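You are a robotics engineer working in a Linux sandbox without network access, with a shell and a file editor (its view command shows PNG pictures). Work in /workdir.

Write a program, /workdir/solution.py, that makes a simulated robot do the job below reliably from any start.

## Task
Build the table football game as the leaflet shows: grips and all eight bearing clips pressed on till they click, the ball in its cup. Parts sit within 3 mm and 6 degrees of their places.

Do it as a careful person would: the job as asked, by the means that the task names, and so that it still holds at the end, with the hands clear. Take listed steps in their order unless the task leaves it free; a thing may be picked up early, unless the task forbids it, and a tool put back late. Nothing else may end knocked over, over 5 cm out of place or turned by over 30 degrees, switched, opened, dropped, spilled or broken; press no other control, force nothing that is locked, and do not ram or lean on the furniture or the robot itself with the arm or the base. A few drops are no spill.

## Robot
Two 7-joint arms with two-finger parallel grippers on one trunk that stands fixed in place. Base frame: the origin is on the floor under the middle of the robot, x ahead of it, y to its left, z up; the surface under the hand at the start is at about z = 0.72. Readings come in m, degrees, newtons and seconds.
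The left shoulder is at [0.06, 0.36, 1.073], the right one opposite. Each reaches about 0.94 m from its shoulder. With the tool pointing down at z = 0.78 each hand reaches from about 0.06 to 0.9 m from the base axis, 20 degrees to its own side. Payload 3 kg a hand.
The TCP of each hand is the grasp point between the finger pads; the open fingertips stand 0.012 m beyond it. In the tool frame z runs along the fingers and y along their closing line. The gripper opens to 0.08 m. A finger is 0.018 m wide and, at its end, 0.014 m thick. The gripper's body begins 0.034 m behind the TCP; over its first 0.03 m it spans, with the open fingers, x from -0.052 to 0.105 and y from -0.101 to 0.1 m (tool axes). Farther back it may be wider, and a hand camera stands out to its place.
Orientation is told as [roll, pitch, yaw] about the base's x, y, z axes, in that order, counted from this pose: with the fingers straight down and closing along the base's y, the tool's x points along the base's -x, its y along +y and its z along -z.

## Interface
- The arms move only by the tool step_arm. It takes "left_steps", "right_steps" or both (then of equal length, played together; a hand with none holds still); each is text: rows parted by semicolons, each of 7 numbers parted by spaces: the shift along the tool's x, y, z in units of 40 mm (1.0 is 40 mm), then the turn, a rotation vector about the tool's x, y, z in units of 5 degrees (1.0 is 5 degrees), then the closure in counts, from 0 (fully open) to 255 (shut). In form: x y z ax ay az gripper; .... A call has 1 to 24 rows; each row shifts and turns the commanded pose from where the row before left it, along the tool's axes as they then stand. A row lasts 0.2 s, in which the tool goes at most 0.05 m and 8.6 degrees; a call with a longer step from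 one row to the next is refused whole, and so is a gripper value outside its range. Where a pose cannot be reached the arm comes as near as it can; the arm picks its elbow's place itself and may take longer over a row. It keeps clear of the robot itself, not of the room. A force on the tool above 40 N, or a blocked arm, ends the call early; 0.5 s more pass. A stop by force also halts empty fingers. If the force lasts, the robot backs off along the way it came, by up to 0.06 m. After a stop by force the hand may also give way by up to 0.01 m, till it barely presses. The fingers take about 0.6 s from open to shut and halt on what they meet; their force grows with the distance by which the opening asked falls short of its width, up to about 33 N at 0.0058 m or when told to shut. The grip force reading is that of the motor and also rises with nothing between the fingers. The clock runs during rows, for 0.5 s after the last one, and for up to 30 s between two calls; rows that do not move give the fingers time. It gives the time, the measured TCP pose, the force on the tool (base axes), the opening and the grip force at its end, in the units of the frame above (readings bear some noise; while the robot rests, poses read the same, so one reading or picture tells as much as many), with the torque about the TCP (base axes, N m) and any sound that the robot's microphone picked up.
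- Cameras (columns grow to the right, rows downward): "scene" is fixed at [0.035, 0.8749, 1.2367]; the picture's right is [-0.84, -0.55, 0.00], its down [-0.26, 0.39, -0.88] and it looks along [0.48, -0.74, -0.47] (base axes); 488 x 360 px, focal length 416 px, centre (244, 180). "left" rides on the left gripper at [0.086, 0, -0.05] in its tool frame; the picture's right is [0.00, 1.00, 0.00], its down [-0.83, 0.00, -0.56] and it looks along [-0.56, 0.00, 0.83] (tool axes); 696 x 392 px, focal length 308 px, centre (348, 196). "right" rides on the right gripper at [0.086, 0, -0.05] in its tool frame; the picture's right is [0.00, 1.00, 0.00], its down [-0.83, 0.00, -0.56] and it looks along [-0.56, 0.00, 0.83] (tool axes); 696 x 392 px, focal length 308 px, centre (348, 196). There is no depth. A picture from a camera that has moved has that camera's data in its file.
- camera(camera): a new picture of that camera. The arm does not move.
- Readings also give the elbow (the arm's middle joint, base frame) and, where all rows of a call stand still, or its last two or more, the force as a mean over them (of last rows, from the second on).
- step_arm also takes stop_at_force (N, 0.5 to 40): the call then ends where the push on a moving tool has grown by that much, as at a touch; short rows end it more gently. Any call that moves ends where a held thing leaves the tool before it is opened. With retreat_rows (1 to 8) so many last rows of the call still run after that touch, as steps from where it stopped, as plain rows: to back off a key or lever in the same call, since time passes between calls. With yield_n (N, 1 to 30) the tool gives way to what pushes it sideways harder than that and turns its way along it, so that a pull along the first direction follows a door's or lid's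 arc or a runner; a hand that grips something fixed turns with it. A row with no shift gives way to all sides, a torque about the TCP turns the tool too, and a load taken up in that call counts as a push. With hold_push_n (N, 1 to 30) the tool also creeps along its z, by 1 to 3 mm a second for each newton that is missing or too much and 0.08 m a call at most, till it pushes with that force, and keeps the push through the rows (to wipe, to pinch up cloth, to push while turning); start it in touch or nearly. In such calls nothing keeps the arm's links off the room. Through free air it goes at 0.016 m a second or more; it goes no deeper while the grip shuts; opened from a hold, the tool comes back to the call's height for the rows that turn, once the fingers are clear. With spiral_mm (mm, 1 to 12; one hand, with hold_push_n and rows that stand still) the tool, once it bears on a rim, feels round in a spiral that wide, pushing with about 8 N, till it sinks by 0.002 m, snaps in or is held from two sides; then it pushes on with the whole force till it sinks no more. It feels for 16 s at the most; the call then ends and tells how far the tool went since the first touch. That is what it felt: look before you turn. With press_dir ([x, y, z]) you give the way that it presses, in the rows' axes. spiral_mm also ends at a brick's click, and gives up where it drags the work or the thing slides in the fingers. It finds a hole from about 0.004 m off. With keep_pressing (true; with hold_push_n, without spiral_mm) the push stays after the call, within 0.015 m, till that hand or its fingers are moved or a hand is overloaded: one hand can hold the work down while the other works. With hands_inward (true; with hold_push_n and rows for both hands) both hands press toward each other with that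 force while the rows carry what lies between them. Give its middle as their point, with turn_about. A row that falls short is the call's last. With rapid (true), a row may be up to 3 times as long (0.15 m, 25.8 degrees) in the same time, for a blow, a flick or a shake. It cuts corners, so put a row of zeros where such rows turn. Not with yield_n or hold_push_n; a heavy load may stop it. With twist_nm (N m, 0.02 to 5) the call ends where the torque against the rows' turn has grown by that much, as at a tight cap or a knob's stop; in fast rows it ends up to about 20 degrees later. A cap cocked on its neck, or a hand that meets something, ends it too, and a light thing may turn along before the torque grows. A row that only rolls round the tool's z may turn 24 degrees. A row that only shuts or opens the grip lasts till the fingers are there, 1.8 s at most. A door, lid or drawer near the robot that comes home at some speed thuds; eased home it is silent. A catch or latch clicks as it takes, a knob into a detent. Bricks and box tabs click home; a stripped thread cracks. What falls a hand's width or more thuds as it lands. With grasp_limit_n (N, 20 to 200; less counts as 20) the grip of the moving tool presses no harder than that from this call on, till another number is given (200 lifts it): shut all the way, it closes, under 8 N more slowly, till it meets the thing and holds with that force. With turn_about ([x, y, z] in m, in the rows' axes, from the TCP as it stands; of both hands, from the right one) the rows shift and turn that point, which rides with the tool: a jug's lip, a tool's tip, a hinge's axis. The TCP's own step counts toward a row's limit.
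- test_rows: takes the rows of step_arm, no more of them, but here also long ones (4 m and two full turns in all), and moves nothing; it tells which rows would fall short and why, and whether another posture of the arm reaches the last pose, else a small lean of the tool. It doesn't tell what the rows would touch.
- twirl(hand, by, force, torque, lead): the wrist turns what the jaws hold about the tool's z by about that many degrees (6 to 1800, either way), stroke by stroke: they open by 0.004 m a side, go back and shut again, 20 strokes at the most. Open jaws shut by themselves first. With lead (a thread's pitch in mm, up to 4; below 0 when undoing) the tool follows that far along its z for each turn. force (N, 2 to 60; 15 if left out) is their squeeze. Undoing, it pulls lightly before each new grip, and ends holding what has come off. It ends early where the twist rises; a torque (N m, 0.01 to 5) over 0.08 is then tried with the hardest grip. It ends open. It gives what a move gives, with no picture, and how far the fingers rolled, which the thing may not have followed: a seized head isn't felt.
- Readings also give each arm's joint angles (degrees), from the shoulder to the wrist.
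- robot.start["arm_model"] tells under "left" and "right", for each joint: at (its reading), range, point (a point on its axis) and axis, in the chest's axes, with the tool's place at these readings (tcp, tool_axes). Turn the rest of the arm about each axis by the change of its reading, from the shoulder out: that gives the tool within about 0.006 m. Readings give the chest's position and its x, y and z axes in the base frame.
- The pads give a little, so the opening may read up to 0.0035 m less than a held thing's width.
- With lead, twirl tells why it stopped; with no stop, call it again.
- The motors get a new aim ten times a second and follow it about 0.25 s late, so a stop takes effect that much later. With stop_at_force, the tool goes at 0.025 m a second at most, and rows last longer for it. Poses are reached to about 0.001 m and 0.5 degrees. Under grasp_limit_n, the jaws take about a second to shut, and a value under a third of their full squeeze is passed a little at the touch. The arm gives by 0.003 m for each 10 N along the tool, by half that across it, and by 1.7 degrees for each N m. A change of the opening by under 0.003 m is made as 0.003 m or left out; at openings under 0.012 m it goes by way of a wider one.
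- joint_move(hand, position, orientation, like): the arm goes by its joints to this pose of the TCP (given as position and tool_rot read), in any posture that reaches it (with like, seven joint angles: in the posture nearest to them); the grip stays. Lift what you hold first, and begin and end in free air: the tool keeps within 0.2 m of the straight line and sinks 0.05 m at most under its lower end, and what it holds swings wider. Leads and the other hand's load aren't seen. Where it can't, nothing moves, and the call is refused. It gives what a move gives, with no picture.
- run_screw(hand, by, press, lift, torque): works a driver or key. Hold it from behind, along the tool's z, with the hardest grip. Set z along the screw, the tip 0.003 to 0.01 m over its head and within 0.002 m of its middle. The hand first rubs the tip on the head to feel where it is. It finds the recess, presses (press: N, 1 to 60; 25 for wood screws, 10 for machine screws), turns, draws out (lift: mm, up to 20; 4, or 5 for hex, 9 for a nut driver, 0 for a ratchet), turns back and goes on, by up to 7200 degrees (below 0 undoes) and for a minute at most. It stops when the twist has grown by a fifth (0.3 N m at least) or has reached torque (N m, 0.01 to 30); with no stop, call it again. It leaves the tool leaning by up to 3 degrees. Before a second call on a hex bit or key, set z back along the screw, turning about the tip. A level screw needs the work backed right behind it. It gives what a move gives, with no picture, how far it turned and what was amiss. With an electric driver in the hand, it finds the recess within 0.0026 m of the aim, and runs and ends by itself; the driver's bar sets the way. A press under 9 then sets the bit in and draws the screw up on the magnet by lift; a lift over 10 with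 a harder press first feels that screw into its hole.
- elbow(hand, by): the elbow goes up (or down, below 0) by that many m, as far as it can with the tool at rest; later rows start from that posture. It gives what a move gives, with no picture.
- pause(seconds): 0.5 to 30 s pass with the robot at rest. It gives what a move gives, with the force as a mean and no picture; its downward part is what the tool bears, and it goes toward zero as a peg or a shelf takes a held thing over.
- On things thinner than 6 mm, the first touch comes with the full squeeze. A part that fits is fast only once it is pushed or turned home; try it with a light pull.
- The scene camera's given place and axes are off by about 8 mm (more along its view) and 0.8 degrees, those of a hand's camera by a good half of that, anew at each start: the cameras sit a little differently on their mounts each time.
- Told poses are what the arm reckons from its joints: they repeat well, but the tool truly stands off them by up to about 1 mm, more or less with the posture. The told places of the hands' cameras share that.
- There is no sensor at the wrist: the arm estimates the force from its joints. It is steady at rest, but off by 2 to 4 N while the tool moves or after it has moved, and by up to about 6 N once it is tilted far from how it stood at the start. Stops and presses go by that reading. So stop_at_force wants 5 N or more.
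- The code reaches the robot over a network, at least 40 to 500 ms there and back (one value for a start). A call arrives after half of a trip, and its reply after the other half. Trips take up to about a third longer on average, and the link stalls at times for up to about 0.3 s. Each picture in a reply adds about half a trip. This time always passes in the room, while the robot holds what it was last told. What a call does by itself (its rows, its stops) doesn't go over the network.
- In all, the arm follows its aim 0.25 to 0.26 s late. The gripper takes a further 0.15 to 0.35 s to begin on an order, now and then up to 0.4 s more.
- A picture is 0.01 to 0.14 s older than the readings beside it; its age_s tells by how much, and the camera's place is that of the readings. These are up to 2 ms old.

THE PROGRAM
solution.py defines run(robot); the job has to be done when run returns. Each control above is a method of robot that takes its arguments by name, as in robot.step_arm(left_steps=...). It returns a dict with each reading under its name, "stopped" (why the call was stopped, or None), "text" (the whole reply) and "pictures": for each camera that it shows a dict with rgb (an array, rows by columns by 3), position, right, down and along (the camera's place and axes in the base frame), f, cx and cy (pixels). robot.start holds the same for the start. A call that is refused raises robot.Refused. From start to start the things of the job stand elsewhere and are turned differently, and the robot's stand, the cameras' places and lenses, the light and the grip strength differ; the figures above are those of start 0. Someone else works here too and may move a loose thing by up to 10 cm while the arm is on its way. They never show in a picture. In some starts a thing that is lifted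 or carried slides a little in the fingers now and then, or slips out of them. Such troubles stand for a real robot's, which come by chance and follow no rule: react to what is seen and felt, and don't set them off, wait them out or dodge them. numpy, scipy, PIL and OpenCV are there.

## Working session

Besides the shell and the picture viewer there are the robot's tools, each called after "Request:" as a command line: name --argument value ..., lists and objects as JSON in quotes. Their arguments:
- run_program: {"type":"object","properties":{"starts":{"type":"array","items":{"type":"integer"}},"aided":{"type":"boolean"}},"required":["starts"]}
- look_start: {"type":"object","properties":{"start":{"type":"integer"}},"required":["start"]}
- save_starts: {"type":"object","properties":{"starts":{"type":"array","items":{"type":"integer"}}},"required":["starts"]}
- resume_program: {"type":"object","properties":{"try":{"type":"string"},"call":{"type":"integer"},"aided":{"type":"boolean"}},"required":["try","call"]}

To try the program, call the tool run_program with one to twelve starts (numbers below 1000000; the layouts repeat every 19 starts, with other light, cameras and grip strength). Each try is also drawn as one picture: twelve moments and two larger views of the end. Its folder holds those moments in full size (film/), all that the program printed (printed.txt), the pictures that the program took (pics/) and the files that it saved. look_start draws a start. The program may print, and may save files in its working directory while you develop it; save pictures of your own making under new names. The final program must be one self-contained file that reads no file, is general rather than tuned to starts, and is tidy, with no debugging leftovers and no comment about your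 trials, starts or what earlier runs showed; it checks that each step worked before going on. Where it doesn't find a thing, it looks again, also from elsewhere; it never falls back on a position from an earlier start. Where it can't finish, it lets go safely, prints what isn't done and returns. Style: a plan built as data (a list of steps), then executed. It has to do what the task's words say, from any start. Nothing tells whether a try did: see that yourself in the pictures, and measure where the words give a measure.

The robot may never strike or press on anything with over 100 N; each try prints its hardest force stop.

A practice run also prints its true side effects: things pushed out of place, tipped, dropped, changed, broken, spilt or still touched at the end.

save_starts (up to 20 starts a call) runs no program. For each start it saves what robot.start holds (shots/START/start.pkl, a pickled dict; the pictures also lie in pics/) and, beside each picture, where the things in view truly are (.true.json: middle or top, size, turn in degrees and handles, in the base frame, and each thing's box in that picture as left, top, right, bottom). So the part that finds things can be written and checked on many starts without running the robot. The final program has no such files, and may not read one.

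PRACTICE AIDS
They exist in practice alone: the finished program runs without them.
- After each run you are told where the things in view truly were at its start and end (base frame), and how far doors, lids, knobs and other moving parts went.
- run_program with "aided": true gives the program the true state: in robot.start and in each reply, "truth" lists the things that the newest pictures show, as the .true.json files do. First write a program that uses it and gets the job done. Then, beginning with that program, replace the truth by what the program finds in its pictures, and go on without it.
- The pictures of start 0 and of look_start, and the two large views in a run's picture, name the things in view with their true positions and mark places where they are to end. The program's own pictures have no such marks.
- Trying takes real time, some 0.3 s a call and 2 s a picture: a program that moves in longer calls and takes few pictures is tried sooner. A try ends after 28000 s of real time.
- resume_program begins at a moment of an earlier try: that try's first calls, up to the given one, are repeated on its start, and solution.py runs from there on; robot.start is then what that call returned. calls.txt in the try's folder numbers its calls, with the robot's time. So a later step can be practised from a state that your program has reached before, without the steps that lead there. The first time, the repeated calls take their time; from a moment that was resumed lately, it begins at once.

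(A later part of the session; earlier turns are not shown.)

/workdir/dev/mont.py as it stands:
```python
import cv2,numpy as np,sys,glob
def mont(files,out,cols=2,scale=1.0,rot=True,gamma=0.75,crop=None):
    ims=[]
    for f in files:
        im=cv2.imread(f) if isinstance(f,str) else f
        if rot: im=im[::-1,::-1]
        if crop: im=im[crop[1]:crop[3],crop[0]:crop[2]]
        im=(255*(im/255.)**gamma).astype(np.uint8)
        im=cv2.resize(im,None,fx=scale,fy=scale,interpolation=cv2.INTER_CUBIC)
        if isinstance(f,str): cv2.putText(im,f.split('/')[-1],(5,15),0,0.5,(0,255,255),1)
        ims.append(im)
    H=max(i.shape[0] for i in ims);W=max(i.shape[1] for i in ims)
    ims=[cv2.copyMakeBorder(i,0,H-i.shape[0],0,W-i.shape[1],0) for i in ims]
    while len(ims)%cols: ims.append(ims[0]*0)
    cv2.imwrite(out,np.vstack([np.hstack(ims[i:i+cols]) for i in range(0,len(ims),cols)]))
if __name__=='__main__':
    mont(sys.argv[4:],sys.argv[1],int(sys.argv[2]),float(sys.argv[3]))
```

```bash
cd /workdir; cat dev/parts/h_handling*
```

```text
# ---------------------------------------------------------------- taking and setting down

# The slide (mm) in the fingers that the camera tells for certain.
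NOTICEABLE = {"grip": 0.7, "goal": 1.2}
# Told to shut by this much more than a part allows, the fingers hold with their full force.
SQUEEZE = 8 * MM
# How far the frame may be drawn from where it first stood.
ASIDE = 42 * MM
# By how much a rod may be slid toward its cap, for its grip to have room before the tip.
SETBACKS = (0, 8 * MM, 16 * MM)


@dataclass
class Way:
    """How a part gets into its seat."""
    cost: float
    hand: Hand
    grasp: Grasp
    seat: np.ndarray = None


@dataclass(eq=False)
class Load(Thing):
    """A held part; T is in the tool's axes, seen is T as the camera had it, home is where it was taken."""
    grasp: Grasp = None
    seen: np.ndarray = None
    home: np.ndarray = None


class Handler(Workshop):
    """Chooses grasps, takes parts and puts them elsewhere."""

    def to_come(self):
        """The goals, rods and grips as they will stand in the frame."""
        steps = [step for rod in SLOTS for step in (Step("", *rod), Step("", "grip", rod[1], rod), Step("", "goal", rod[1]))]
        return [(model(step.kind, step.team), self.frame.T @ seats(step)[0]) for step in steps]

    def laid_rod(self, step):
        return self.built[Step("lay_rod", *step.rod)]

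    def grip_hand(self, step):
        return self.hand_for((self.frame.T @ seats(step)[0] - self.frame.T)[:3, 3])

    def ways_in(self, step, seat=None):
        """For each hand and grasp with which it can be done, the best way to seat a step's part."""
        hands, places, ways = self.hands, seats(step), {}
        if step.kind == "grip":
            hands, places = [self.grip_hand(step)], [self.laid_rod(step).T @ GRIP_ON_ROD if seat is None else seat]
        others = scene_of(thing for thing in self.things if thing.name != (step.kind, step.team))
        relief = Relief(others + self.game(), self.ground)
        pairs = list(product(building_grasps(step.kind), places))
        ends, starts = (np.array([self.frame.T @ seat @ lead @ grasp.T for grasp, seat in pairs]) for lead in (np.eye(4), lead_in(step.kind)))
        openings = [grasp.opening for grasp, _ in pairs]
        room = np.maximum(relief.crowding(ends, openings), relief.crowding(starts, openings))
        for hand in hands:
            for (grasp, seat), cost in zip(pairs, self.effort(hand, starts, room)):
                if cost < ways.get((hand, grasp), Way(np.inf, hand, grasp)).cost:
                    ways[hand, grasp] = Way(cost, hand, grasp, seat)
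        return list(ways.values())

    def stands(self, step, seat):
        """The poses in which the other hand's shut fingers stand behind the rod of a grip's seat, and their costs."""
        poses = np.array([seat @ inv(GRIP_ON_ROD) @ tool((0, (CAP_END - 9) * MM, PAD), yaw) for yaw in (90, -90)])
        room = Relief(scene_of(self.things)).crowding(poses, 0) + (0, 0.5)
        return poses, self.effort(self.other(self.grip_hand(step)), poses, room)

    def seat_costs(self, step):
        """What it costs the hands to seat a step's part; for a grip, at each of the setbacks."""
        if step.kind != "grip":
            return [min((way.cost for way in self.ways_in(step)), default=np.inf)]
        fixtures, costs = Relief(scene_of(thing for thing in self.things if thing.kind not in LOOSE)), []
        for setback in SETBACKS:
            seat = seats(step)[0] @ shift(y=-setback)
            course = np.array([self.frame.T @ seat @ shift(y=y) @ lead_in("grip") for y in np.linspace(-56 * MM, 0, 8)])
            free = fixtures.clearance(course, model("grip", step.team).points, 4).min() > 0
            cost = min((way.cost for way in self.ways_in(step, seat)), default=np.inf) if free else np.inf
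            costs.append(cost + setback / (4 * MM) + self.stands(step, self.frame.T @ seat)[1].min())
        return costs

    def clear_seat(self, step):
        """Draws the frame aside if the hands cannot work at a step's seat; gives the seat's costs."""
        for _ in range(3):
            costs = self.seat_costs(step)
            if np.isfinite(min(costs)):
                return costs
            if not self.make_way(lambda: min(self.seat_costs(step))):
                break
        raise Trouble(f"no hand can reach the place of the {step.kind}")

    def pick_costs(self, places, ways, relief):
        """The cost of each way (columns) for a part at each of the places (rows)."""
        costs = np.zeros((len(places), len(ways)))
        for hand in self.hands:
            own = [k for k, way in enumerate(ways) if way.hand is hand]
            if own:
                poses = np.array([T @ ways[k].grasp.T for T in places for k in own])
                room = relief.crowding(poses, [ways[k].grasp.opening for k in own] * len(places))
                costs[:, own] = self.effort(hand, poses, room).reshape(len(places), -1)
        return costs + [way.cost + way.grasp.cost for way in ways]

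    def best_way(self, thing, ways, relief):
        costs = self.pick_costs([thing.T], ways, relief)[0]
        return ways[costs.argmin()] if thing.upright and np.isfinite(costs.min()) else None

    def any_ways(self, grasps):
        return [Way(0, hand, grasp) for hand, grasp in product(self.hands, grasps)]

    def fetch(self, step):
        """Takes a part for a step, after standing it up or moving it to a better spot if need be; gives its way in."""
        name = step.kind, step.team
        for _ in range(10):
            self.search(lambda: self.stock(name))
            if not self.stock(name):
                self.fallen.add(name)
                self.search(lambda: self.stock(name), turn_by=60)
            seat, ways = (self.frame.T @ seats(step)[0])[:3, 3], self.ways_in(step)
            if not ways:
                raise Trouble(f"the way to the {step.kind}'s place is barred")
            stock = sorted(self.stock(name), key=lambda thing: np.linalg.norm(thing.middle - seat) + 3 * max(0, 0.75 - thing.score))
            if not stock:
                raise Trouble(f"no {step.kind} is to be seen")
            for thing in stock:
                way = self.best_way(thing, ways, self.relief(thing))
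                if way and self.take(way.hand, thing, way.grasp):
                    return way
                if way:
                    break
            else:
                if not any(self.relay(thing, ways) for thing in stock) and (step.kind in MEN or not self.uncover(stock[0], step)):
                    raise Trouble(f"there is no room to take the {step.kind}")
        raise Trouble(f"the {step.kind} could not be taken")

    def take(self, hand, thing, grasp):
        """Takes a thing; gives False, with the list of things put right, if it does not lie as expected."""
        kind, expected, middle = thing.kind, thing.T, thing.middle
        log('take', hand.side, thing.team, thing.kind, thing.T[:3, 3], 'grasp', grasp.T[:3, 3] * 1000, grasp.cost, gap(grasp.T, grasp.shut)[1])  # DBG
        hover, view = self.hover(hand, thing.T @ grasp.T), None
        if self.hidden(thing, hover) > 0.35:
            view = self.look_at(hand, middle, (0.17, 0.22), heading(hover @ DOWN) + np.array([0, 45, -45, 90, -90, 180]), (25, 10), thing)
        if not view:
            hand.set_opening(0.08, now=False)
            self.travel(hand, hover)
        view = view or hand.view()
        if self.frame_has_moved(view):
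            self.find_frame_again(hand)
            return False
        if not self.inspect(thing, view):
            self.things.remove(thing)
            self.disproved.append(middle)
            self.look_again(middle)
            return False
        if kind == "ball":
            thing.T = pose(thing.middle, expected[:3, :3])
        if np.linalg.norm(thing.middle - middle) > 0.008 or gap(expected, thing.T)[1] > 12 or thing.kind != kind:
            return False
        goal = thing.T @ grasp.T
        hand.set_opening(grasp.opening, now=False)
        self.travel(hand, self.hover(hand, goal), settle=False)
        hand.approach(goal)
        hand.set_opening(grasp.width - SQUEEZE)
        if not grasp.least < hand.opening < max(grasp.width + 0.002, grasp.opening - 0.009):
            raise Trouble(f"the fingers did not shut on the {kind} as they should")
        T = inv(grasp.shut)
        T[:3, 3] += (at(inv(hand.T), thing.middle) - at(T, thing.shape.middle)) * [1, 0, 1]
        self.things.remove(thing)
        hand.held, hand.clicked = Load(kind, thing.team, T, thing.score, thing.lead, grasp, T, thing.T), False
        view = hand.view()
        hand.held.seen = self.fit_load(hand, view)
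        if kind == "grip" and thing.upright:
            hand.held.lead += 2 * bore_evidence(view, hand.T @ hand.held.seen, [])
            log('bore', thing.lead, hand.held.lead)  # DBG
            if hand.held.lead < 0:
                self.things.append(self.let_go(hand))
                confirm(self.things[-1], [], [])
                return False
        hand.move(self.hover(hand, goal))
        return True

    def fit_load(self, hand, view):
        """The held part's pose in the tool's axes; between the pads it can only slide down and tip."""
        load = hand.held
        pivot = pose(at(hand.T, (0, 0, PAD))) @ turn("z", heading(hand.T @ DOWN))
        freedom = np.array([0.1 * MM, 0.5 * MM, 2 * MM, 1e-6, (2 if load.kind in ("grip", *MEN) else 0.01) * DEG, 1e-6])
        results = [fit([view], load.shape, raised(hand.T @ load.seen, -slide * MM), freedom, (6, 4, 3, 2), self.scene(), pivot)
                   for slide in (0, -2, 2, 4.5, 7)]
        result = max(results, key=lambda result: result.score)
        log('load', load.kind, [round(float(r.score), 2) for r in results], result.count, f'w{hand.opening * 1000:.1f}', twist(inv(pivot) @ result.T @ inv(hand.T @ load.seen) @ pivot)[[1, 2, 4]] * [1000, 1000, 57.3], truth(hand, hand.T @ load.T))  # DBG
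        show(view, [(load.shape, result.T)], 'load')  # DBG
        return inv(hand.T) @ result.T if result.score > 0.3 else load.seen

    def check_load(self, hand, view):
        """Makes sure that the part is still held, and follows it if it has slid in the fingers."""
        load = hand.held
        if hand.slipped:
            raise Trouble(f"the {load.kind} has slipped out")
        seen = self.fit_load(hand, view)
        sunk = (at(hand.T @ load.seen, load.shape.middle) - at(hand.T @ seen, load.shape.middle))[2]
        if sunk > NOTICEABLE.get(load.kind, 2.5) * MM or gap(load.seen, seen)[1] > 4:
            load.T, load.seen = seen @ inv(load.seen) @ load.T, seen

    def let_go(self, hand):
        """Opens the fingers and lifts the hand clear; gives the part where it was left."""
        load, T = hand.held, hand.T @ hand.held.T
        hand.set_opening(load.grasp.opening)
        hand.held, hand.clicked = None, False
        hand.move(self.hover(hand, hand.aim), settle=True)
        return Thing(load.kind, load.team, T, load.score, load.lead)

    def relay_options(self, thing, ways):
        """Lists of grasps, the handiest first, each with the ways of which one has to be open after it."""
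        if thing.kind in MEN:
            yield rod_grasps(thing), []
            return
        if thing.rest:
            turning = turning_grasps(*thing.name, thing.rest)
            yield turning, []
            ways = self.any_ways(turning)
        moving = moving_grasps(*thing.name, thing.rest)
        yield moving, ways
        yield off_line(moving, 16 * MM) + off_line(moving, -16 * MM), ways

    def relay(self, thing, ways):
        """Sets about turning a part toward upright, or moving it to a spot from which one of the ways is open.

        Gives False if there is no room for that.
        """
        for grasps, next_ways in self.relay_options(thing, ways):
            picks = self.open_ways(thing, grasps)
            for hand in sorted(self.hands, key=lambda hand: hand is not self.hand_for(thing.middle)):
                for grasp in [pick.grasp for pick in picks if pick.hand is hand][:2]:
                    place = self.choose_spot(hand, thing, grasp, next_ways)
                    if place is not None:
                        if self.take(hand, thing, grasp):
                            self.set_down(hand, place)
                        return True
        return False

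    def open_ways(self, thing, grasps):
        """The ways, best first, in which a thing can be taken by one of many grasps."""
        relief, ways = self.relief(thing), []
        room = relief.crowding(thing.T @ np.reshape([grasp.T for grasp in grasps], (-1, 4, 4)), [grasp.opening for grasp in grasps])
        free = [grasps[k] for k in np.argsort(room + [grasp.cost for grasp in grasps]) if np.isfinite(room[k])]
        while free and not ways:
            picks, free = self.any_ways(free[:100]), free[100:]
            costs = self.pick_costs([thing.T], picks, relief)[0]
            ways = [picks[k] for k in costs.argsort() if np.isfinite(costs[k])]
        return ways

    def uncover(self, thing, step):
        """Makes way for the fingers to get at a part that they cannot take at all, rather without barring its seat."""
        def tightness():
            count = len(self.open_ways(thing, moving_grasps(*thing.name, thing.rest)))
            return 1 / count + np.isinf(self.seat_costs(step)).sum() if count else np.inf

        return np.linalg.norm(thing.middle - self.frame.middle) < 0.3 and tightness() == np.inf and self.make_way(tightness)

    def supposing(self, move, measure):
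        """What a measure would give after a move of the frame."""
        start, self.frame.T = self.frame.T, move @ self.frame.T
        value = measure()
        self.frame.T = start
        return value

    def frame_moves(self):
        """The shifts for which the frame has room, and which leave it near its first place or no farther from it than it is."""
        parts = [at(T, shape.points * (1, k, 1)) for shape, T in self.game()[1:] for k in (1, 0.5, 0)]
        points = np.vstack([at(self.frame.T, filled(self.frame.shape.solids[:1], 0.008)), *parts])
        around, astray = Relief(scene_of(self.things), self.ground), self.frame.T[:2, 3] - self.first_place
        for length, (x, y) in product(ASIDE * np.array([0.6, 1, 1.5, 2]), ring(1, 8)):
            course = np.array([shift(k * x, k * y) for k in np.linspace(0.015, length, 6)])
            near = np.linalg.norm(astray + course[-1, :2, 3]) < max(ASIDE, np.linalg.norm(astray)) + 4 * MM
            on_table = x > -0.1 or points[:, 0].min() + length * x > self.edge + 0.01
            if near and on_table and around.clearance(course, points, 5).min() > -2 * MM:
                yield course[-1]

    def make_way(self, cost):
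        """Draws the frame to where a cost is least; False if that is infinite wherever the frame can go."""
        holds, options = self.any_ways(WALL_GRASPS), []

        def hold_costs():
            return self.pick_costs([self.frame.T], holds, self.relief())[0]

        before = hold_costs()
        for move in self.frame_moves():
            costs = before + self.supposing(move, hold_costs)
            if costs.min() < np.inf:
                options.append((self.supposing(move, cost) + np.linalg.norm(move[:2, 3]), holds[costs.argmin()], move))
        total, *best = min(options, key=lambda option: option[0], default=(np.inf,))
        log('make way', len(options), [(np.round(o[2][:2, 3] * 1000).tolist(), round(float(o[0]), 2)) for o in options if o[0] < np.inf])  # DBG
        if total < np.inf:
            self.draw_frame(*best)
        return total < np.inf

    def draw_frame(self, way, move):
        hand, grasp = way.hand, way.grasp
        hand.set_opening(0.08, now=False)
        self.travel(hand, raised(self.frame.T @ grasp.T, 0.11))
        if self.measure_frame(hand, hand.view()) is None:
            raise Trouble("the frame is not where it was")
        hold = self.frame.T @ grasp.T
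        hand.set_opening(grasp.opening, now=False)
        self.travel(hand, self.hover(hand, hold))
        hand.approach(hold)
        hand.set_opening(grasp.width - SQUEEZE)
        hand.move(raised(hold, MM))
        stuck = hand.feel(raised(move @ hold, MM), 0.002, 12)
        hand.set_opening(grasp.opening)
        self.frame.T = shift(*(hand.T - hold)[:2, 3]) @ self.frame.T
        hand.move(raised(hand.aim, 0.11), settle=True)
        log('drawn frame', (hand.T - hold)[:2, 3] * 1000)  # DBG
        self.measure_frame(hand, hand.view())
        if stuck:
            raise Trouble("the frame does not slide")

    def choose_spot(self, hand, thing, grasp, ways):
        """The best free place for a part that is held by a grasp, rather on this side of the frame and away from the edge, or None.

        A rod's place is in a rack.
        """
        relief = Relief(self.scene(thing) + self.to_come(), self.ground)
        here = hand.T[:3, 3] if thing is hand.held else thing.middle
        if thing.kind in MEN:
            slots = [slot for rack in self.stock(("rack", "")) for slot in rack.T @ RACK_SLOTS
                     if not any(rod.kind in MEN and rod is not thing and gap(slot, rod.T)[0] < 0.03 for rod in self.things)]
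            places = [slot @ turn("z", yaw) @ grasp.leave for slot in slots for yaw in (0, 180)]
        else:
            spots = relief.free_spots(self.ground, here)
            places = [thing.shape.resting(turn("z", yaw) @ grasp.leave, spot) for spot in spots for yaw in range(0, 360, 45)]
        places = np.reshape(places, (-1, 4, 4))
        puts = places @ grasp.shut
        across = at(inv(self.frame.T), places[:, :3, 3])[:, 1] * at(inv(self.frame.T), here)[1] < 0
        brink = np.maximum(0, self.edge + 0.12 - places[:, 0, 3])
        costs = self.effort(hand, puts, relief.crowding(puts, grasp.opening) + 3 * across + 20 * brink + 0.01 * np.arange(len(places)))
        open_places = [k for k in costs.argsort() if np.isfinite(costs[k])]
        ways = sorted(ways, key=lambda way: way.cost + way.grasp.cost)[:6]
        for first in range(0, len(open_places), 24):
            some = open_places[first:first + 24]
            totals = costs[some] + (self.pick_costs(places[some], ways, relief).min(1) if ways else 0)
            if np.isfinite(totals.min()):
                return places[some[totals.argmin()]]
        return None

    def set_down(self, hand, place):
        goal = place @ inv(hand.held.T)
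        log('set down', hand.held.kind, place[:3, 3], heading(place))  # DBG
        self.travel(hand, self.hover(hand, goal))
        hand.approach(raised(goal, 0.012))
        hand.feel(raised(goal, -0.003), 0.003)
        if hand.slipped:
            raise Trouble(f"the {hand.held.kind} has slipped out")
        thing = self.let_go(hand)
        thing.T = place
        if thing.name in self.fallen or thing.kind in MEN:
            self.examine(thing)
        else:
            self.things.append(thing)
            self.inspect(thing, hand.view())
```

```bash
cd /workdir; P=runs/035_start401/pics; python dev/mont.py /tmp/a.png 2 1.0 $P/621_right.png $P/625_right.png $P/632_right.png $P/635_right.png $P/638_right.png $P/642_right.png; python dev/mont.py /tmp/b.png 2 1.0 $P/689_right.png $P/705_right.png $P/708_right.png $P/712_right.png $P/715_right.png $P/720_right.png $P/742_right.png $P/745_right.png; sed -n 600,760p runs/035_start401/calls.txt | awk '{printf "%s:%s:%s ",$1,$2,substr($4,1,4)}'
```

```text
600:944.3:came 601:950.9:step 602:953.7:join 603:955.1:step 604:955.1:came 605:957.1:step 606:961.3:step 607:962.5:step 608:962.5:came 609:964.0:step 610:964.8:step 611:966.3:join 612:967.5:step 613:967.5:came 614:969.5:step 615:972.1:step 616:973.0:step 617:973.8:step 618:974.5:step 619:975.3:step 620:976.0:step 621:976.8:step 622:977.8:step 623:978.9:step 624:980.1:step 625:982.0:step 626:983.7:join 627:985.1:step 628:985.1:came 629:986.9:step 630:991.1:step 631:992.2:step 632:992.3:came 633:993.6:step 634:994.4:step 635:996.2:join 636:997.3:step 637:997.4:came 638:999.4:step 639:1002.3:step 640:1003.1:step 641:1003.9:step 642:1004.8:step 643:1005.6:step 644:1006.3:step 645:1007.1:step 646:1008.0:step 647:1009.0:step 648:1010.1:step 649:1016.7:step 650:1018.0:step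 651:1020.6:join 652:1021.8:step 653:1021.8:came 654:1024.4:join 655:1025.6:step 656:1025.7:came 657:1037.9:step 658:1040.4:join 659:1041.6:step 660:1041.6:came 661:1044.2:join 662:1045.4:step 663:1045.4:came 664:1058.1:step 665:1060.6:join 666:1061.7:step 667:1061.8:came 668:1064.3:join 669:1065.5:step 670:1065.5:came 671:1077.8:step 672:1080.2:join 673:1081.3:step 674:1081.4:came 675:1083.9:join 676:1085.1:step 677:1085.1:came 678:1098.2:step 679:1100.7:join 680:1101.8:step 681:1101.9:came 682:1104.4:join 683:1105.6:step 684:1105.6:came 685:1118.0:step 686:1120.5:join 687:1121.6:step 688:1121.7:came 689:1124.2:join 690:1125.3:step 691:1125.4:came 692:1133.1:join 693:1134.3:step 
```

View /tmp/a.png

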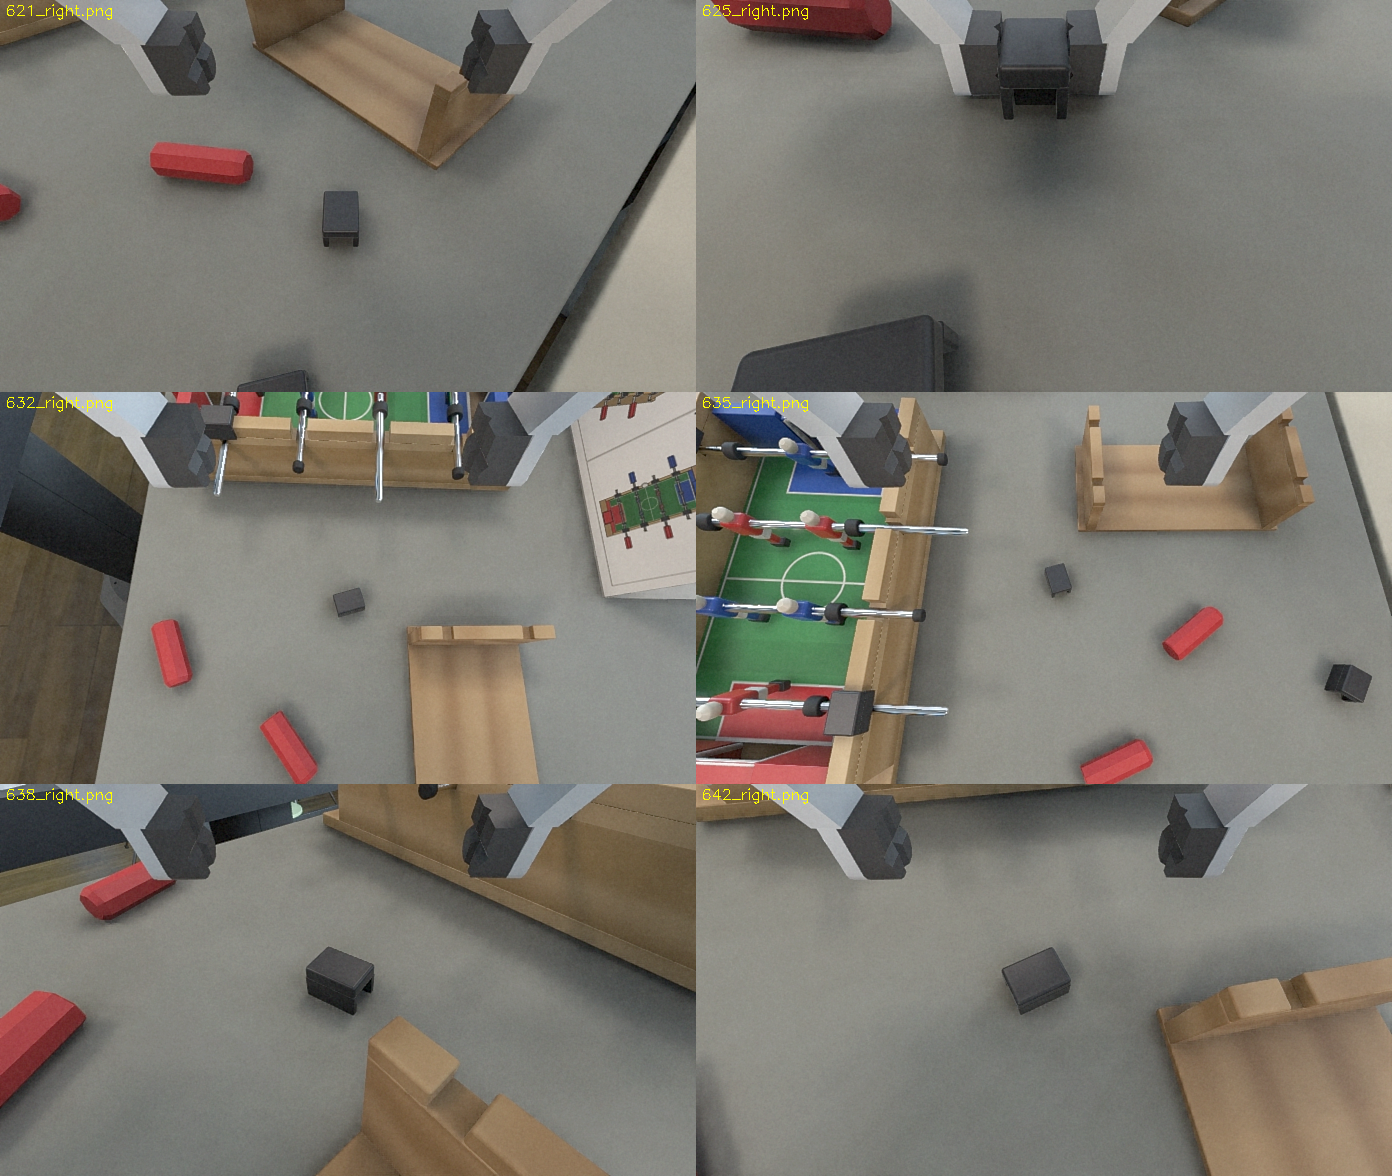

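View /tmp/b.png

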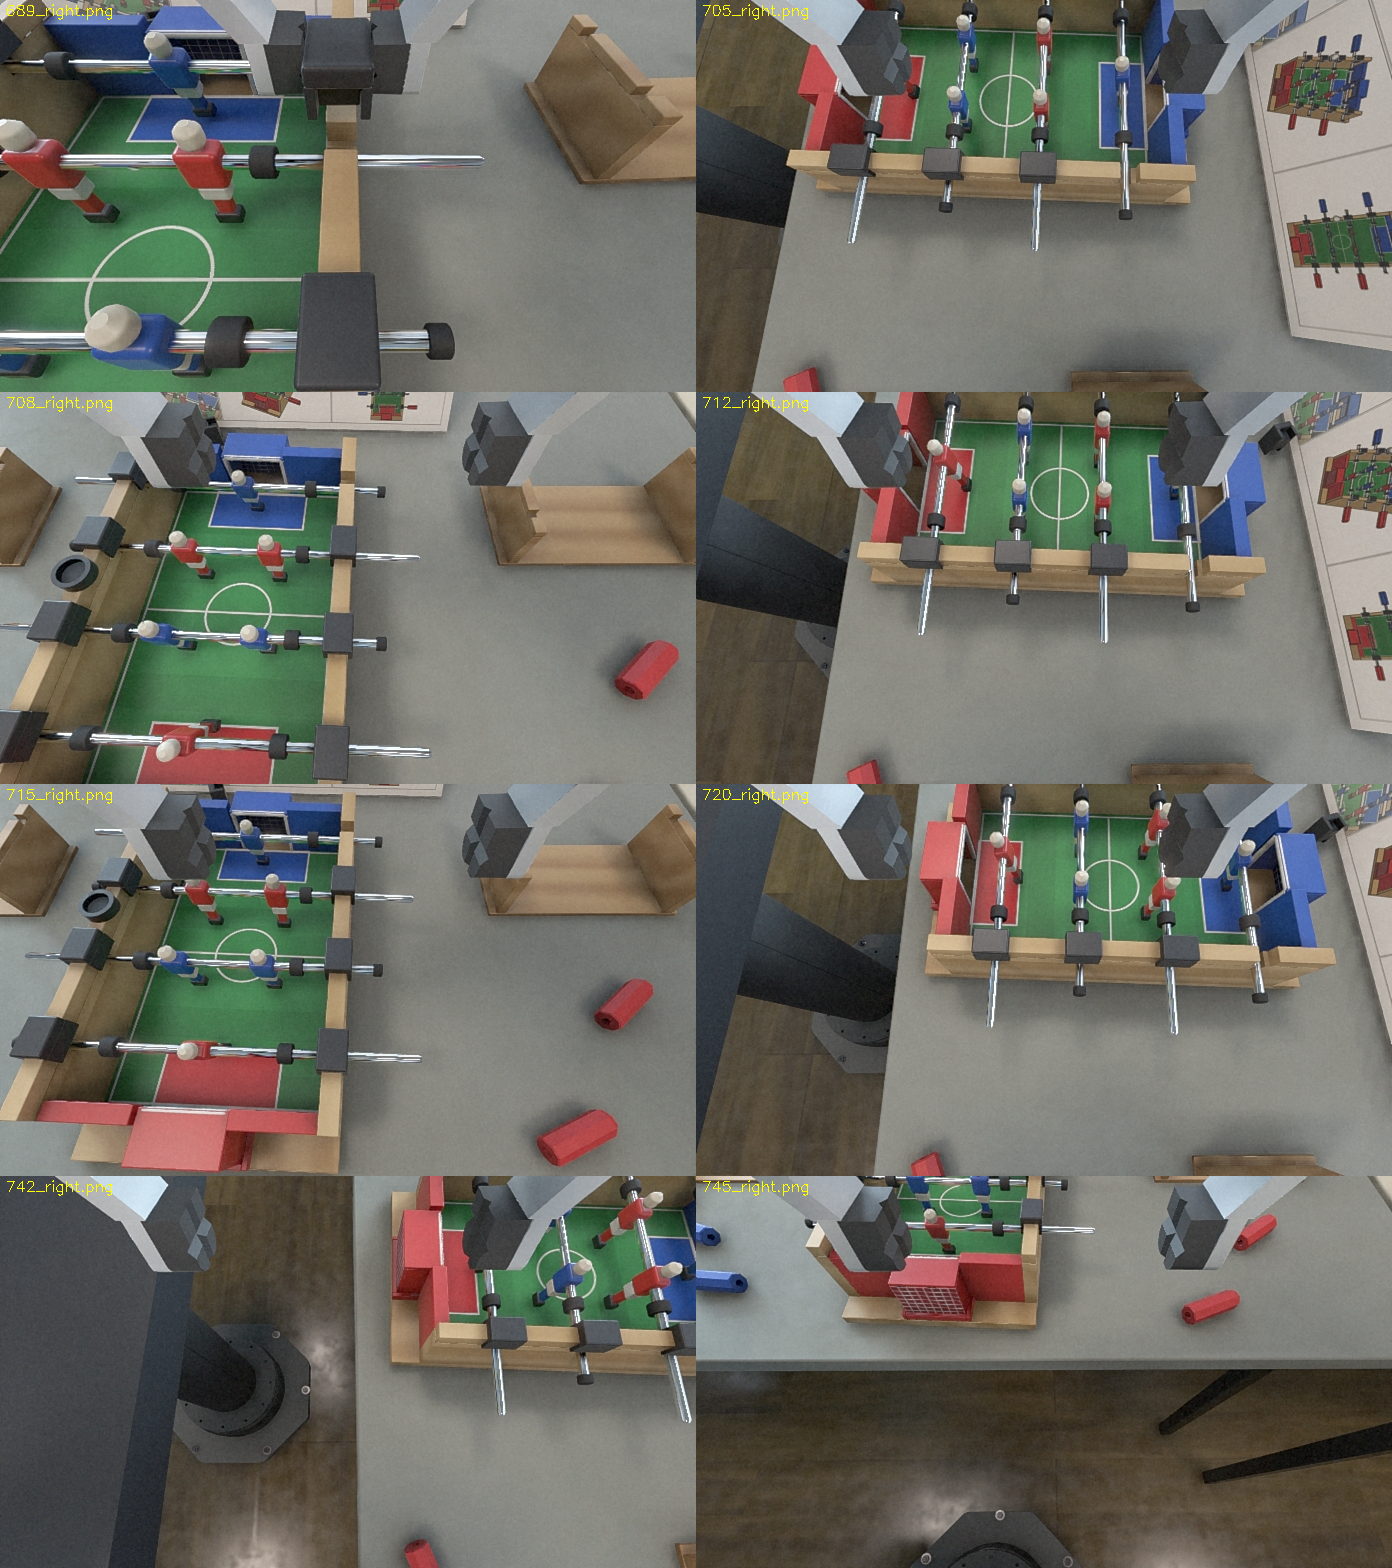

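```bash
cd /workdir; P=runs/035_start401/pics; ls $P/*.png | sed 's/.*\///' | sort -n | tail -30 | tr '\n' ' '; tail -5 runs/035_start401/calls.txt; wc -l runs/035_start401/calls.txt; python dev/mont.py /tmp/a.png 3 0.75 $(for n in 052_right 057_right 066_right 069_right 073_right 078_right 082_right 087_right 132_left 136_left 144_left 148_left 152_left 155_left 158_left 163_left 166_left 171_left; do echo $P/$n.png; done); cat dev/off.py; cat dev/parts/i_builder* dev/parts/j_plan*
```

```text
578_right.png 596_right.png 600_right.png 605_right.png 621_right.png 625_right.png 632_right.png 635_right.png 638_right.png 642_right.png 646_right.png 651_right.png 655_right.png 659_right.png 664_right.png 679_right.png 683_right.png 689_right.png 705_right.png 708_right.png 712_right.png 715_right.png 720_right.png 723_right.png 727_right.png 730_right.png 734_right.png 737_right.png 742_right.png 745_right.png 689 1124.2 s joint_move
690 1125.3 s step_arm
691 1125.4 s camera
692 1133.1 s joint_move
693 1134.3 s step_arm
693 runs/035_start401/calls.txt
import sys,pickle,glob,time; sys.path.insert(0,'/workdir/dev')
from sol import *
from mont import mont
np.set_printoptions(precision=3,suppress=True,linewidth=200)
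def survey(s): return pickle.load(open(glob.glob(f'/workdir/runs/00[89]_start{s}/log.pkl')[0],'rb'))
def tcp(r,side): return pose(r[side+'_position'])@turn('xyz',*r[side+'_tool_rot'])@DOWN
def view_of(e,fix=np.eye(4)):
    side,r,p,t=e
    return View(p,fix,[(fingers_model(r[side+'_grip_width']),tcp(r,side))])
def draw(view, things, scale=2, creases=True, gamma=0.8):
    im = (255 * (view.image[:, :, ::-1] / 255.) ** gamma).astype(np.uint8)
    im = cv2.resize(im, None, fx=scale, fy=scale, interpolation=cv2.INTER_CUBIC)
    for k, (shape, T) in enumerate(things):
        o = view.outline(shape, T, things[:k] + things[k + 1:], spacing=2.5, creases=creases)
        for uv, p in zip(o.pixels, o.paints):
            cv2.circle(im, tuple(int(v) for v in ((uv + 0.5) * scale - 0.5) * 16), 10, (0, 255, 255) if p[0] != p[1] else (255, 0, 255), -1, cv2.LINE_AA, 4)
    return im
def showmaps(v):
    im=np.full(v.image.shape,110.)
    for n,c in dict(red=(0,0,255),blue=(255,60,0),green=(0,200,0),wood=(60,170,220),black=(0,0,0),white=(255,255,255)).items():
        im+=v.colours[n][...,None]*(np.array(c)-110.)
    im[v.covered(v.hand)]*=0.6
    return np.clip(im,0,255).astype(np.uint8)
def residuals(view,shape,T,others,scale=2,reach=4,creases=False):
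    im = (255 * (view.image[:, :, ::-1] / 255.) ** 0.8).astype(np.uint8)
    im = cv2.resize(im, None, fx=scale, fy=scale, interpolation=cv2.INTER_CUBIC)
    o=view.search(view.outline(shape,T,others,creases=creases),reach)
    for uv,n,d,s in zip(o.pixels,o.normals,o.offsets,o.strength):
        P=lambda p: tuple(int(v) for v in ((p + 0.5) * scale - 0.5) * 16)
        c=(255,0,255) if s<6 else (0,255,0) if abs(d)<0.6 else (0,255,255) if abs(d)<1.2 else (0,0,255)
        cv2.circle(im,P(uv),14,c,-1,cv2.LINE_AA,4)
        if s>=6 and abs(d)>0.6: cv2.line(im,P(uv),P(uv+n*d*4),c,1,cv2.LINE_AA,4)
    return im
def recall(folder,n,state):
    """(shop, hand, view) for camera call n of a recorded run; state = (folder,n) of a saved state"""
    import harness,sol
    st=pickle.load(open(glob.glob(f'/workdir/runs/{state[0]}*/state_{state[1]}.pkl')[0],'rb'))
    L=harness.load(glob.glob(f'/workdir/runs/{folder}')[0])
    last=max(int(l.split()[0]) for l in open(glob.glob(f'/workdir/runs/{folder}/trace.txt')[0]) if l[0].isdigit())
    k=len(L)-1-(last-n)
    class R: start=dict(st['readings']); Refused=Exception
    shop=Workshop(R); shop.__dict__.update(st['shop'])
    for h,d in zip(shop.hands,st['hands']): h.__dict__.update(d)
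    for name,a,r in L[1:k+1]:
        if isinstance(r,dict): shop.readings.update({x:y for x,y in r.items() if x!='pictures'})
    name,a,r=L[k]; hand=shop.hands[a['camera']=='right']
    return shop,hand,hand.view(harness.unpack(r)['pictures'][hand.side])
def states(folder):
    return sorted(int(f.split('_')[-1][:-4]) for f in glob.glob(glob.glob(f'/workdir/runs/{folder}')[0]+'/state_*.pkl'))
_L={}
def shop_at(folder,n,cls=None):
    """Builder with the last state saved before call n, readings up to n; plus hand and view if n is a camera call"""
    import harness,sol
    path=glob.glob(f'/workdir/runs/{folder}')[0]
    k0=max([k for k in states(folder) if k<=n] or [states(folder)[0]])
    st=pickle.load(open(f'{path}/state_{k0}.pkl','rb'))
    if path not in _L: _L[path]=harness.load(path)
    L=_L[path]
    last=max(int(l.split()[0]) for l in open(path+'/trace.txt') if l[0].isdigit())
    k=len(L)-1-(last-n)
    class R: start=dict(st['readings']); Refused=Exception
    shop=(cls or Builder)(R); shop.__dict__.update(st['shop'])
    for h,d in zip(shop.hands,st['hands']): h.__dict__.update(d)
    for name,a,r in L[1:k+1]:
        if isinstance(r,dict): shop.readings.update({x:y for x,y in r.items() if x!='pictures'})
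    name,a,r=L[k]
    if name!='camera': return shop,None,None
    hand=shop.hands[a['camera']=='right']
    return shop,hand,hand.view(harness.unpack(r)['pictures'][hand.side])
def cams(folder):
    return [int(l.split()[0]) for l in open(glob.glob(f'/workdir/runs/{folder}/trace.txt')[0]) if l[0].isdigit() and l.split()[1]=='camera']
def wire(im,view,pts,color=(0,255,255),scale=1):
    pts=np.array(pts); P=np.vstack([np.linspace(a,b,40) for a,b in zip(pts,np.roll(pts,-1,0))])
    uv,d=view.project(P)
    for p in uv[d>0.03]: cv2.circle(im,tuple(int(x) for x in np.clip((p+.5)*scale,-1e4,1e4)),1,color,-1)
# ---------------------------------------------------------------- building

CLICK_LIMIT = 35

# Offsets (mm) from a seat, across the way in, that are tried in turn.
OFFSETS = {"goal": [(1.3, 0), (1.3, 1), (1.3, -1), (2.6, 0), (2.6, 1.8), (2.6, -1.8), (4, 0)],
           "rod": [(x, 0) for x in (0, 0.7, -0.7, 1.4, -1.4, 2.2, -2.2)],
           "clip": sorted(product((0, 1.5, -1.5, 2.9, -2.9), (0, 0.9, -0.9, 1.8, -1.8)),
                          key=lambda offset: np.hypot(offset[0], 1.5 * offset[1]))[:21],
           "grip": [(0, 0), *ring(1.1, 6), *ring(2.1, 10)]}


class Socket:
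    """A seat as the holding hand sees it. Its z points back along the way in; lengths are in mm."""

    def __init__(self, hand, seat):
        self.hand, self.seat = hand, seat
        self.axes = turn("x", -90) if hand.held.kind == "grip" else np.eye(4)
        self.inward = -(seat @ self.axes)[:3, 2]

    def tool(self, x, y, height):
        return self.seat @ shift(*at(self.axes, np.multiply((x, y, height), MM))) @ inv(self.hand.held.T)

    @property
    def height(self):
        return (self.tool(0, 0, 0)[:3, 3] - self.hand.T[:3, 3]) @ self.inward / MM

    def enter(self, offsets, start, end, enough, after_miss=lambda: None):
        """Feels its way in from start toward end till the part is lower than enough; gives the offset that did it."""
        hand = self.hand
        for offset in offsets:
            hand.feel(self.tool(*offset, start))
            hand.feel(self.tool(*offset, end), 0.002)
            if hand.slipped:
                raise Trouble(f"the {hand.held.kind} has slipped out")
            log('enter', offset, f'h{self.height:.1f}', (inv(self.seat @ self.axes) @ hand.T @ hand.held.T)[:2, 3] * 1000)  # DBG
            if self.height < enough:
                return offset
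            start = min(start, self.height + 8)
            hand.move(self.tool(*offset, start))
            after_miss()
        raise Trouble(f"the {hand.held.kind} does not go in")


class Builder(Handler):
    """The steps of the plan. Each one checks its result and raises Trouble if it is wanting."""

    def look_round(self, step):
        self.survey()

    def make_room(self, step=Step("make_room")):
        """Stands up the small parts that have toppled, and moves those that would be hard to get at once the game is built."""
        settled = set()
        for _ in range(40):
            thing = next((thing for thing in self.things if thing.kind in ("clip", "grip", "ball")
                          and thing.score > 0.55 and thing not in settled), None)
            if not thing:
                return
            ways = self.any_ways(building_grasps(thing.kind))
            fixed = [other for other in self.things if other.kind in ("rack", "leaflet", "ring")]
            relief = Relief(scene_of(fixed) + self.game() + self.to_come(), self.ground_with(thing.middle))
            last_chance = step.kind == "grip" and thing.kind != "clip"
            if self.best_way(thing, ways, relief) or not (self.relay(thing, ways) or (last_chance and self.uncover(thing, step))):
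                settled.add(thing)

    def bring(self, step):
        """Fetches a step's part and holds it over its seat, measured afresh."""
        self.clear_seat(step)
        way = self.fetch(step)
        hand, T = way.hand, self.frame.T
        for _ in range(4):
            goal = self.hover(hand, T @ way.seat @ lead_in(step.kind) @ inv(hand.held.T))
            self.travel(hand, goal)
            view = hand.view()
            self.check_load(hand, view)
            before, T = self.frame.T, self.measure_frame(hand, view)
            if T is None:
                T = self.frame.T
            elif gap(before, T)[0] < 0.004:
                if gap(hand.aim, goal)[0] > 0.001:
                    self.travel(hand, goal)
                    self.check_load(hand, hand.view())
                return hand, Socket(hand, T @ way.seat)
        raise Trouble("the frame could not be measured")

    def record(self, step):
        self.built[step] = Thing(step.kind, step.team, seats(step)[0])

    def finish(self, step, hand, seat):
        """Lets go of a part and makes sure that it sits."""
        thing = self.let_go(hand)
        view = hand.view()
        if thing.kind in MEN:
            result = self.fit_rod(thing.shape, seat, view, sag=3)
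        else:
            result = fit([view], thing.shape, seat, spread(1.5, 0.5, 0.5, 1.5), (6, 4, 3, 2), self.scene(), creases=thing.kind == "goal")
        log('seated', thing.kind, f'{result.score:.2f}', result.count, twist(inv(seat) @ result.T) * 1000)  # DBG
        show(view, [(thing.shape, result.T)], 'seated')  # DBG
        if result.score < (0.35 if thing.kind == "goal" else 0.55) or result.T[2, 3] > seat[2, 3] + 0.004:
            self.fallen.add(thing.name)
            raise Trouble(f"the {thing.kind} is not seen in its seat")
        self.record(step)

    def lower_goal(self, step):
        """Comes down clear of the pocket's rim, then moves back against it, off the pitch's edge."""
        hand, socket = self.bring(step)
        _, aside = socket.enter(OFFSETS["goal"], 57, -2.5, 6.5)
        edge = socket.height
        if edge > 1.2:
            hand.move(socket.tool(1.3, aside, edge + 1.5))
            socket.enter([(x, aside) for x in (-0.4, -1.2, -2.2, -3.4)], edge + 1.5, edge - 7, max(1.2, edge - 1.8))
        self.finish(step, hand, socket.seat)

    def lay_rod(self, step):
        hand, socket = self.bring(step)
        socket.enter(OFFSETS["rod"], 25, -4, 3.5)
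        self.finish(step, hand, socket.seat)

    def press_on(self, step, hand, inward):
        """Pushes harder and harder, giving way to the sides, till it clicks or the force is at its limit."""
        rest, start = hand.force, hand.T
        while not hand.clicked and gap(start, hand.T)[0] < 0.022:
            force = hand.force - rest
            push = -force @ inward
            if push > CLICK_LIMIT or hand.play([pose(inward * 1.5 * MM + (force + push * inward) * 0.06 * MM) @ hand.aim])["stopped"]:
                break
        log('pressed', hand.clicked, f'{-(hand.force - rest) @ inward:.0f}N', f'{gap(start, hand.T)[0] * 1000:.1f}mm')  # DBG
        hand.play([hand.T] * 2)
        if hand.clicked:
            self.record(step)

    def press_clip(self, step):
        hand, socket = self.bring(step)
        socket.enter(OFFSETS["clip"], 17, -2, 8.3)
        self.press_on(step, hand, socket.inward)
        if not hand.clicked:
            raise Trouble("the clip did not click")
        self.let_go(hand)

    def press_grip(self, step):
        """The other hand's shut fingers stand behind the rod's cap and take the push."""
        self.clear_seat(step)
        self.make_room(step)
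        self.set_rod(step, -SETBACKS[np.argmin(self.clear_seat(step))], 3 * MM, 90 * DEG)
        hand, socket = self.bring(step)
        poses, costs = self.stands(step, socket.seat)
        brace, stand = self.other(hand), poses[costs.argmin()]
        clear = pose(socket.inward * 0.007) @ stand

        def take_stand():
            brace.aim = brace.T
            brace.approach(stand)

        brace.set_opening(0, now=False)
        self.travel(brace, self.hover(brace, clear), alone=False)
        brace.approach(clear)
        take_stand()
        hand.approach(socket.tool(0, 0, BORE + 6))
        socket.enter(OFFSETS["grip"], BORE + 6, -6, 12, take_stand)
        self.press_on(step, hand, socket.inward)
        hand.move(socket.tool(0, 0, 0), settle=True)
        brace.aim = brace.T
        brace.move(clear, self.hover(brace, clear))
        if not hand.clicked:
            hand.feel(socket.tool(0, 0, BORE + 30), force=12)
            raise Trouble("the grip did not click")
        self.laid_rod(step).T = rod_seat(*step.rod)
        home = self.frame.T @ self.built[step].T
        hand.feel(socket.tool(0, 0, (socket.seat - home)[:3, 3] @ socket.inward / MM))
        self.let_go(hand)

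    def fit_rod(self, shape, seat, view, sag=0.3):
        """A rod in its bearings, where it may have slid and rolled, and may lie higher by sag (mm)."""
        others = [item for item in self.scene() if item[0] is not shape]
        freedom = np.array([0.5 * MM, 6 * MM, sag * MM, sag * MM / 0.09, 8 * DEG, 1e-6])
        starts = [seat @ shift(y=y * MM) @ turn("y", lean) for y, lean in product((0, -9, 9, -18, 18), (0, -15, 15, -42, 42))]
        return max((fit([view], shape, T, freedom, (10, 6, 4, 2), others, T) for T in starts), key=lambda result: result.score)

    def set_rod(self, step, wanted, play, most_lean, side=1):
        """Slides a rod till it is within play of the wanted shift from its middle, and its men lean no more than they may.

        Pinching a man stands him upright; the rod is then left leaning on its slot's side, so that it keeps so.
        Tells whether the rod had to be touched.
        """
        grasps = [grasp_at((0, y, 4), yaw, 0, 10.8, 22, roll=0) for y, yaw in product(MEN[step.rod[0]], (90, -90))]
        rod, seat = self.laid_rod(step), rod_seat(*step.rod)
        relief = Relief([item for item in self.scene() if item[0] is not rod.shape], self.ground)
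        ways = self.any_ways(grasps)
        way = ways[self.pick_costs([self.frame.T @ rod.T], ways, relief).argmin()]
        hand, touched = way.hand, False
        for aside in np.multiply(side, (1, -1, 1.6, -1.6, 2.2, -2.2, 0)):
            hand.set_opening(0.08, now=False)
            self.travel(hand, raised(self.frame.T @ rod.T @ way.grasp.T, 0.1))
            view = hand.view()
            T = self.measure_frame(hand, view)
            if T is None:
                continue
            result = self.fit_rod(rod.shape, T @ seat, view)
            _, slide, _, _, lean, _ = twist(inv(T @ seat) @ result.T)
            log('rod', f'{result.score:.2f}', result.count, f'{slide * 1000:.1f}mm {lean / DEG:.1f}deg', 'next', aside)  # DBG
            show(view, [(rod.shape, result.T)], 'rod')  # DBG
            if result.score < 0.45:
                raise Trouble("the rod is not seen in its bearings")
            rod.T = seat @ shift(y=slide)
            if abs(slide - wanted) < play and abs(lean) < most_lean:
                return touched
            start, end, touched = T @ rod.T, T @ seat @ shift(y=wanted), True
            hand.set_opening(way.grasp.opening, now=False)
            hand.move(self.hover(hand, start @ way.grasp.T))
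            hand.approach(start @ way.grasp.T)
            hand.set_opening(0)
            hand.feel(end @ way.grasp.T, 0.003, 10)
            hand.move(end @ shift(aside * MM) @ turn("y", 1.5 * np.sign(aside)) @ way.grasp.T, settle=True)
            hand.set_opening(way.grasp.opening)
            hand.move(self.hover(hand, hand.aim))
        raise Trouble("the rod does not stay as it is set")

    def straighten_rods(self, step):
        """Goes round the rods till all four in a row are found straight, since handling one may tip a keeper over."""
        straight = 0
        for side, rod in product((1, -1) * 3, sorted(SLOTS, reverse=True)):
            straight = 1 if self.set_rod(replace(step, rod=rod), 0, 1.3 * MM, 4.5 * DEG, side) else straight + 1
            if straight == len(SLOTS):
                return
        raise Trouble("the men do not stay upright")

    def place_ball(self, step):
        hand, socket = self.bring(step)
        socket.enter([(0, 0)], 10, -4, 6)
        self.finish(step, hand, socket.seat)

    def clear_hands(self, step):
        for hand in self.hands:
            if not hand.parked:
                self.park(hand)

    def free_hands(self):
        """Lifts both hands clear and sets down what they hold."""
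        for hand in self.hands:
            if hand.held and hand.clicked:
                self.let_go(hand)
            if hand.held:
                self.fallen.add(hand.held.name)
            if hand.slipped:
                hand.held = None
            if not hand.held and not hand.parked:
                hand.set_opening(min(0.08, hand.opening + 0.008))
            if at(hand.aim, self.bulk(hand))[:, 2].min() < SAFE_LEVEL:
                hand.feel(self.hover(hand, hand.aim), force=15)
        for hand in self.hands:
            load = hand.held
            if load:
                place = self.choose_spot(hand, load, load.grasp, [])
                self.set_down(hand, load.home if place is None else place)

    def recover(self):
        """After a trouble: frees the hands, looks at the place again and picks up what has fallen."""
        hand = self.last_trip[0]
        where, dropped = hand.T[:3, 3], hand.slipped and hand.held
        if not dropped:
            self.bad_trips.append(self.last_trip)
        self.free_hands()
        self.look_again(where)
        if dropped:
            self.search(lambda: self.missing(dropped.name, 0.5) <= 0, where)
        if self.fallen:
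            self.make_room()


# ---------------------------------------------------------------- the plan

RODS = sorted(SLOTS, key=lambda rod: rod[1] != "red")
PLAN = [
    Step("look_round"),
    Step("make_room"),
    *(Step("lower_goal", "goal", team) for team in ("red", "blue")),
    Step("make_room"),
    *(Step("lay_rod", *rod) for rod in RODS),
    *(Step("press_clip", "clip", rod=rod, wall=wall) for wall in (1, -1) for rod in SLOTS),
    *(Step("press_grip", "grip", rod[1], rod) for rod in RODS),
    Step("straighten_rods"),
    Step("place_ball", "ball"),
    Step("straighten_rods"),
    Step("clear_hands"),
]
OPTIONAL = {"make_room", "straighten_rods"}
TRIES = 6


def carry_out(builder, step):
    """Tries a step till it has worked; tells whether it has."""
    builder.bad_trips.clear()
    for _ in range(TRIES):
        try:
            if builder.upset and builder.ground is not None:
                builder.recover()
            builder.upset = False
            if step not in builder.built:
                getattr(builder, step.action)(step)
            return True
        except (Trouble, ValueError, cv2.error) as trouble:  # the latter two: a picture that makes no sense
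            if not isinstance(trouble, Trouble): print(__import__('traceback').format_exc()[-900:])  # DBG
            builder.upset = True
            print(f"{step}: {trouble}")
            log('TROUBLE', step, trouble)  # DBG
    return False


def run(robot):
    builder, undone = Builder(robot), []
    for step in PLAN:
        stuck = any(earlier.action not in OPTIONAL for earlier in undone)
        if (stuck and step.action != "clear_hands") or not carry_out(builder, step):
            undone.append(step)
    print("Not done: " + "; ".join(map(str, undone)) if undone else "The game is built.")
```

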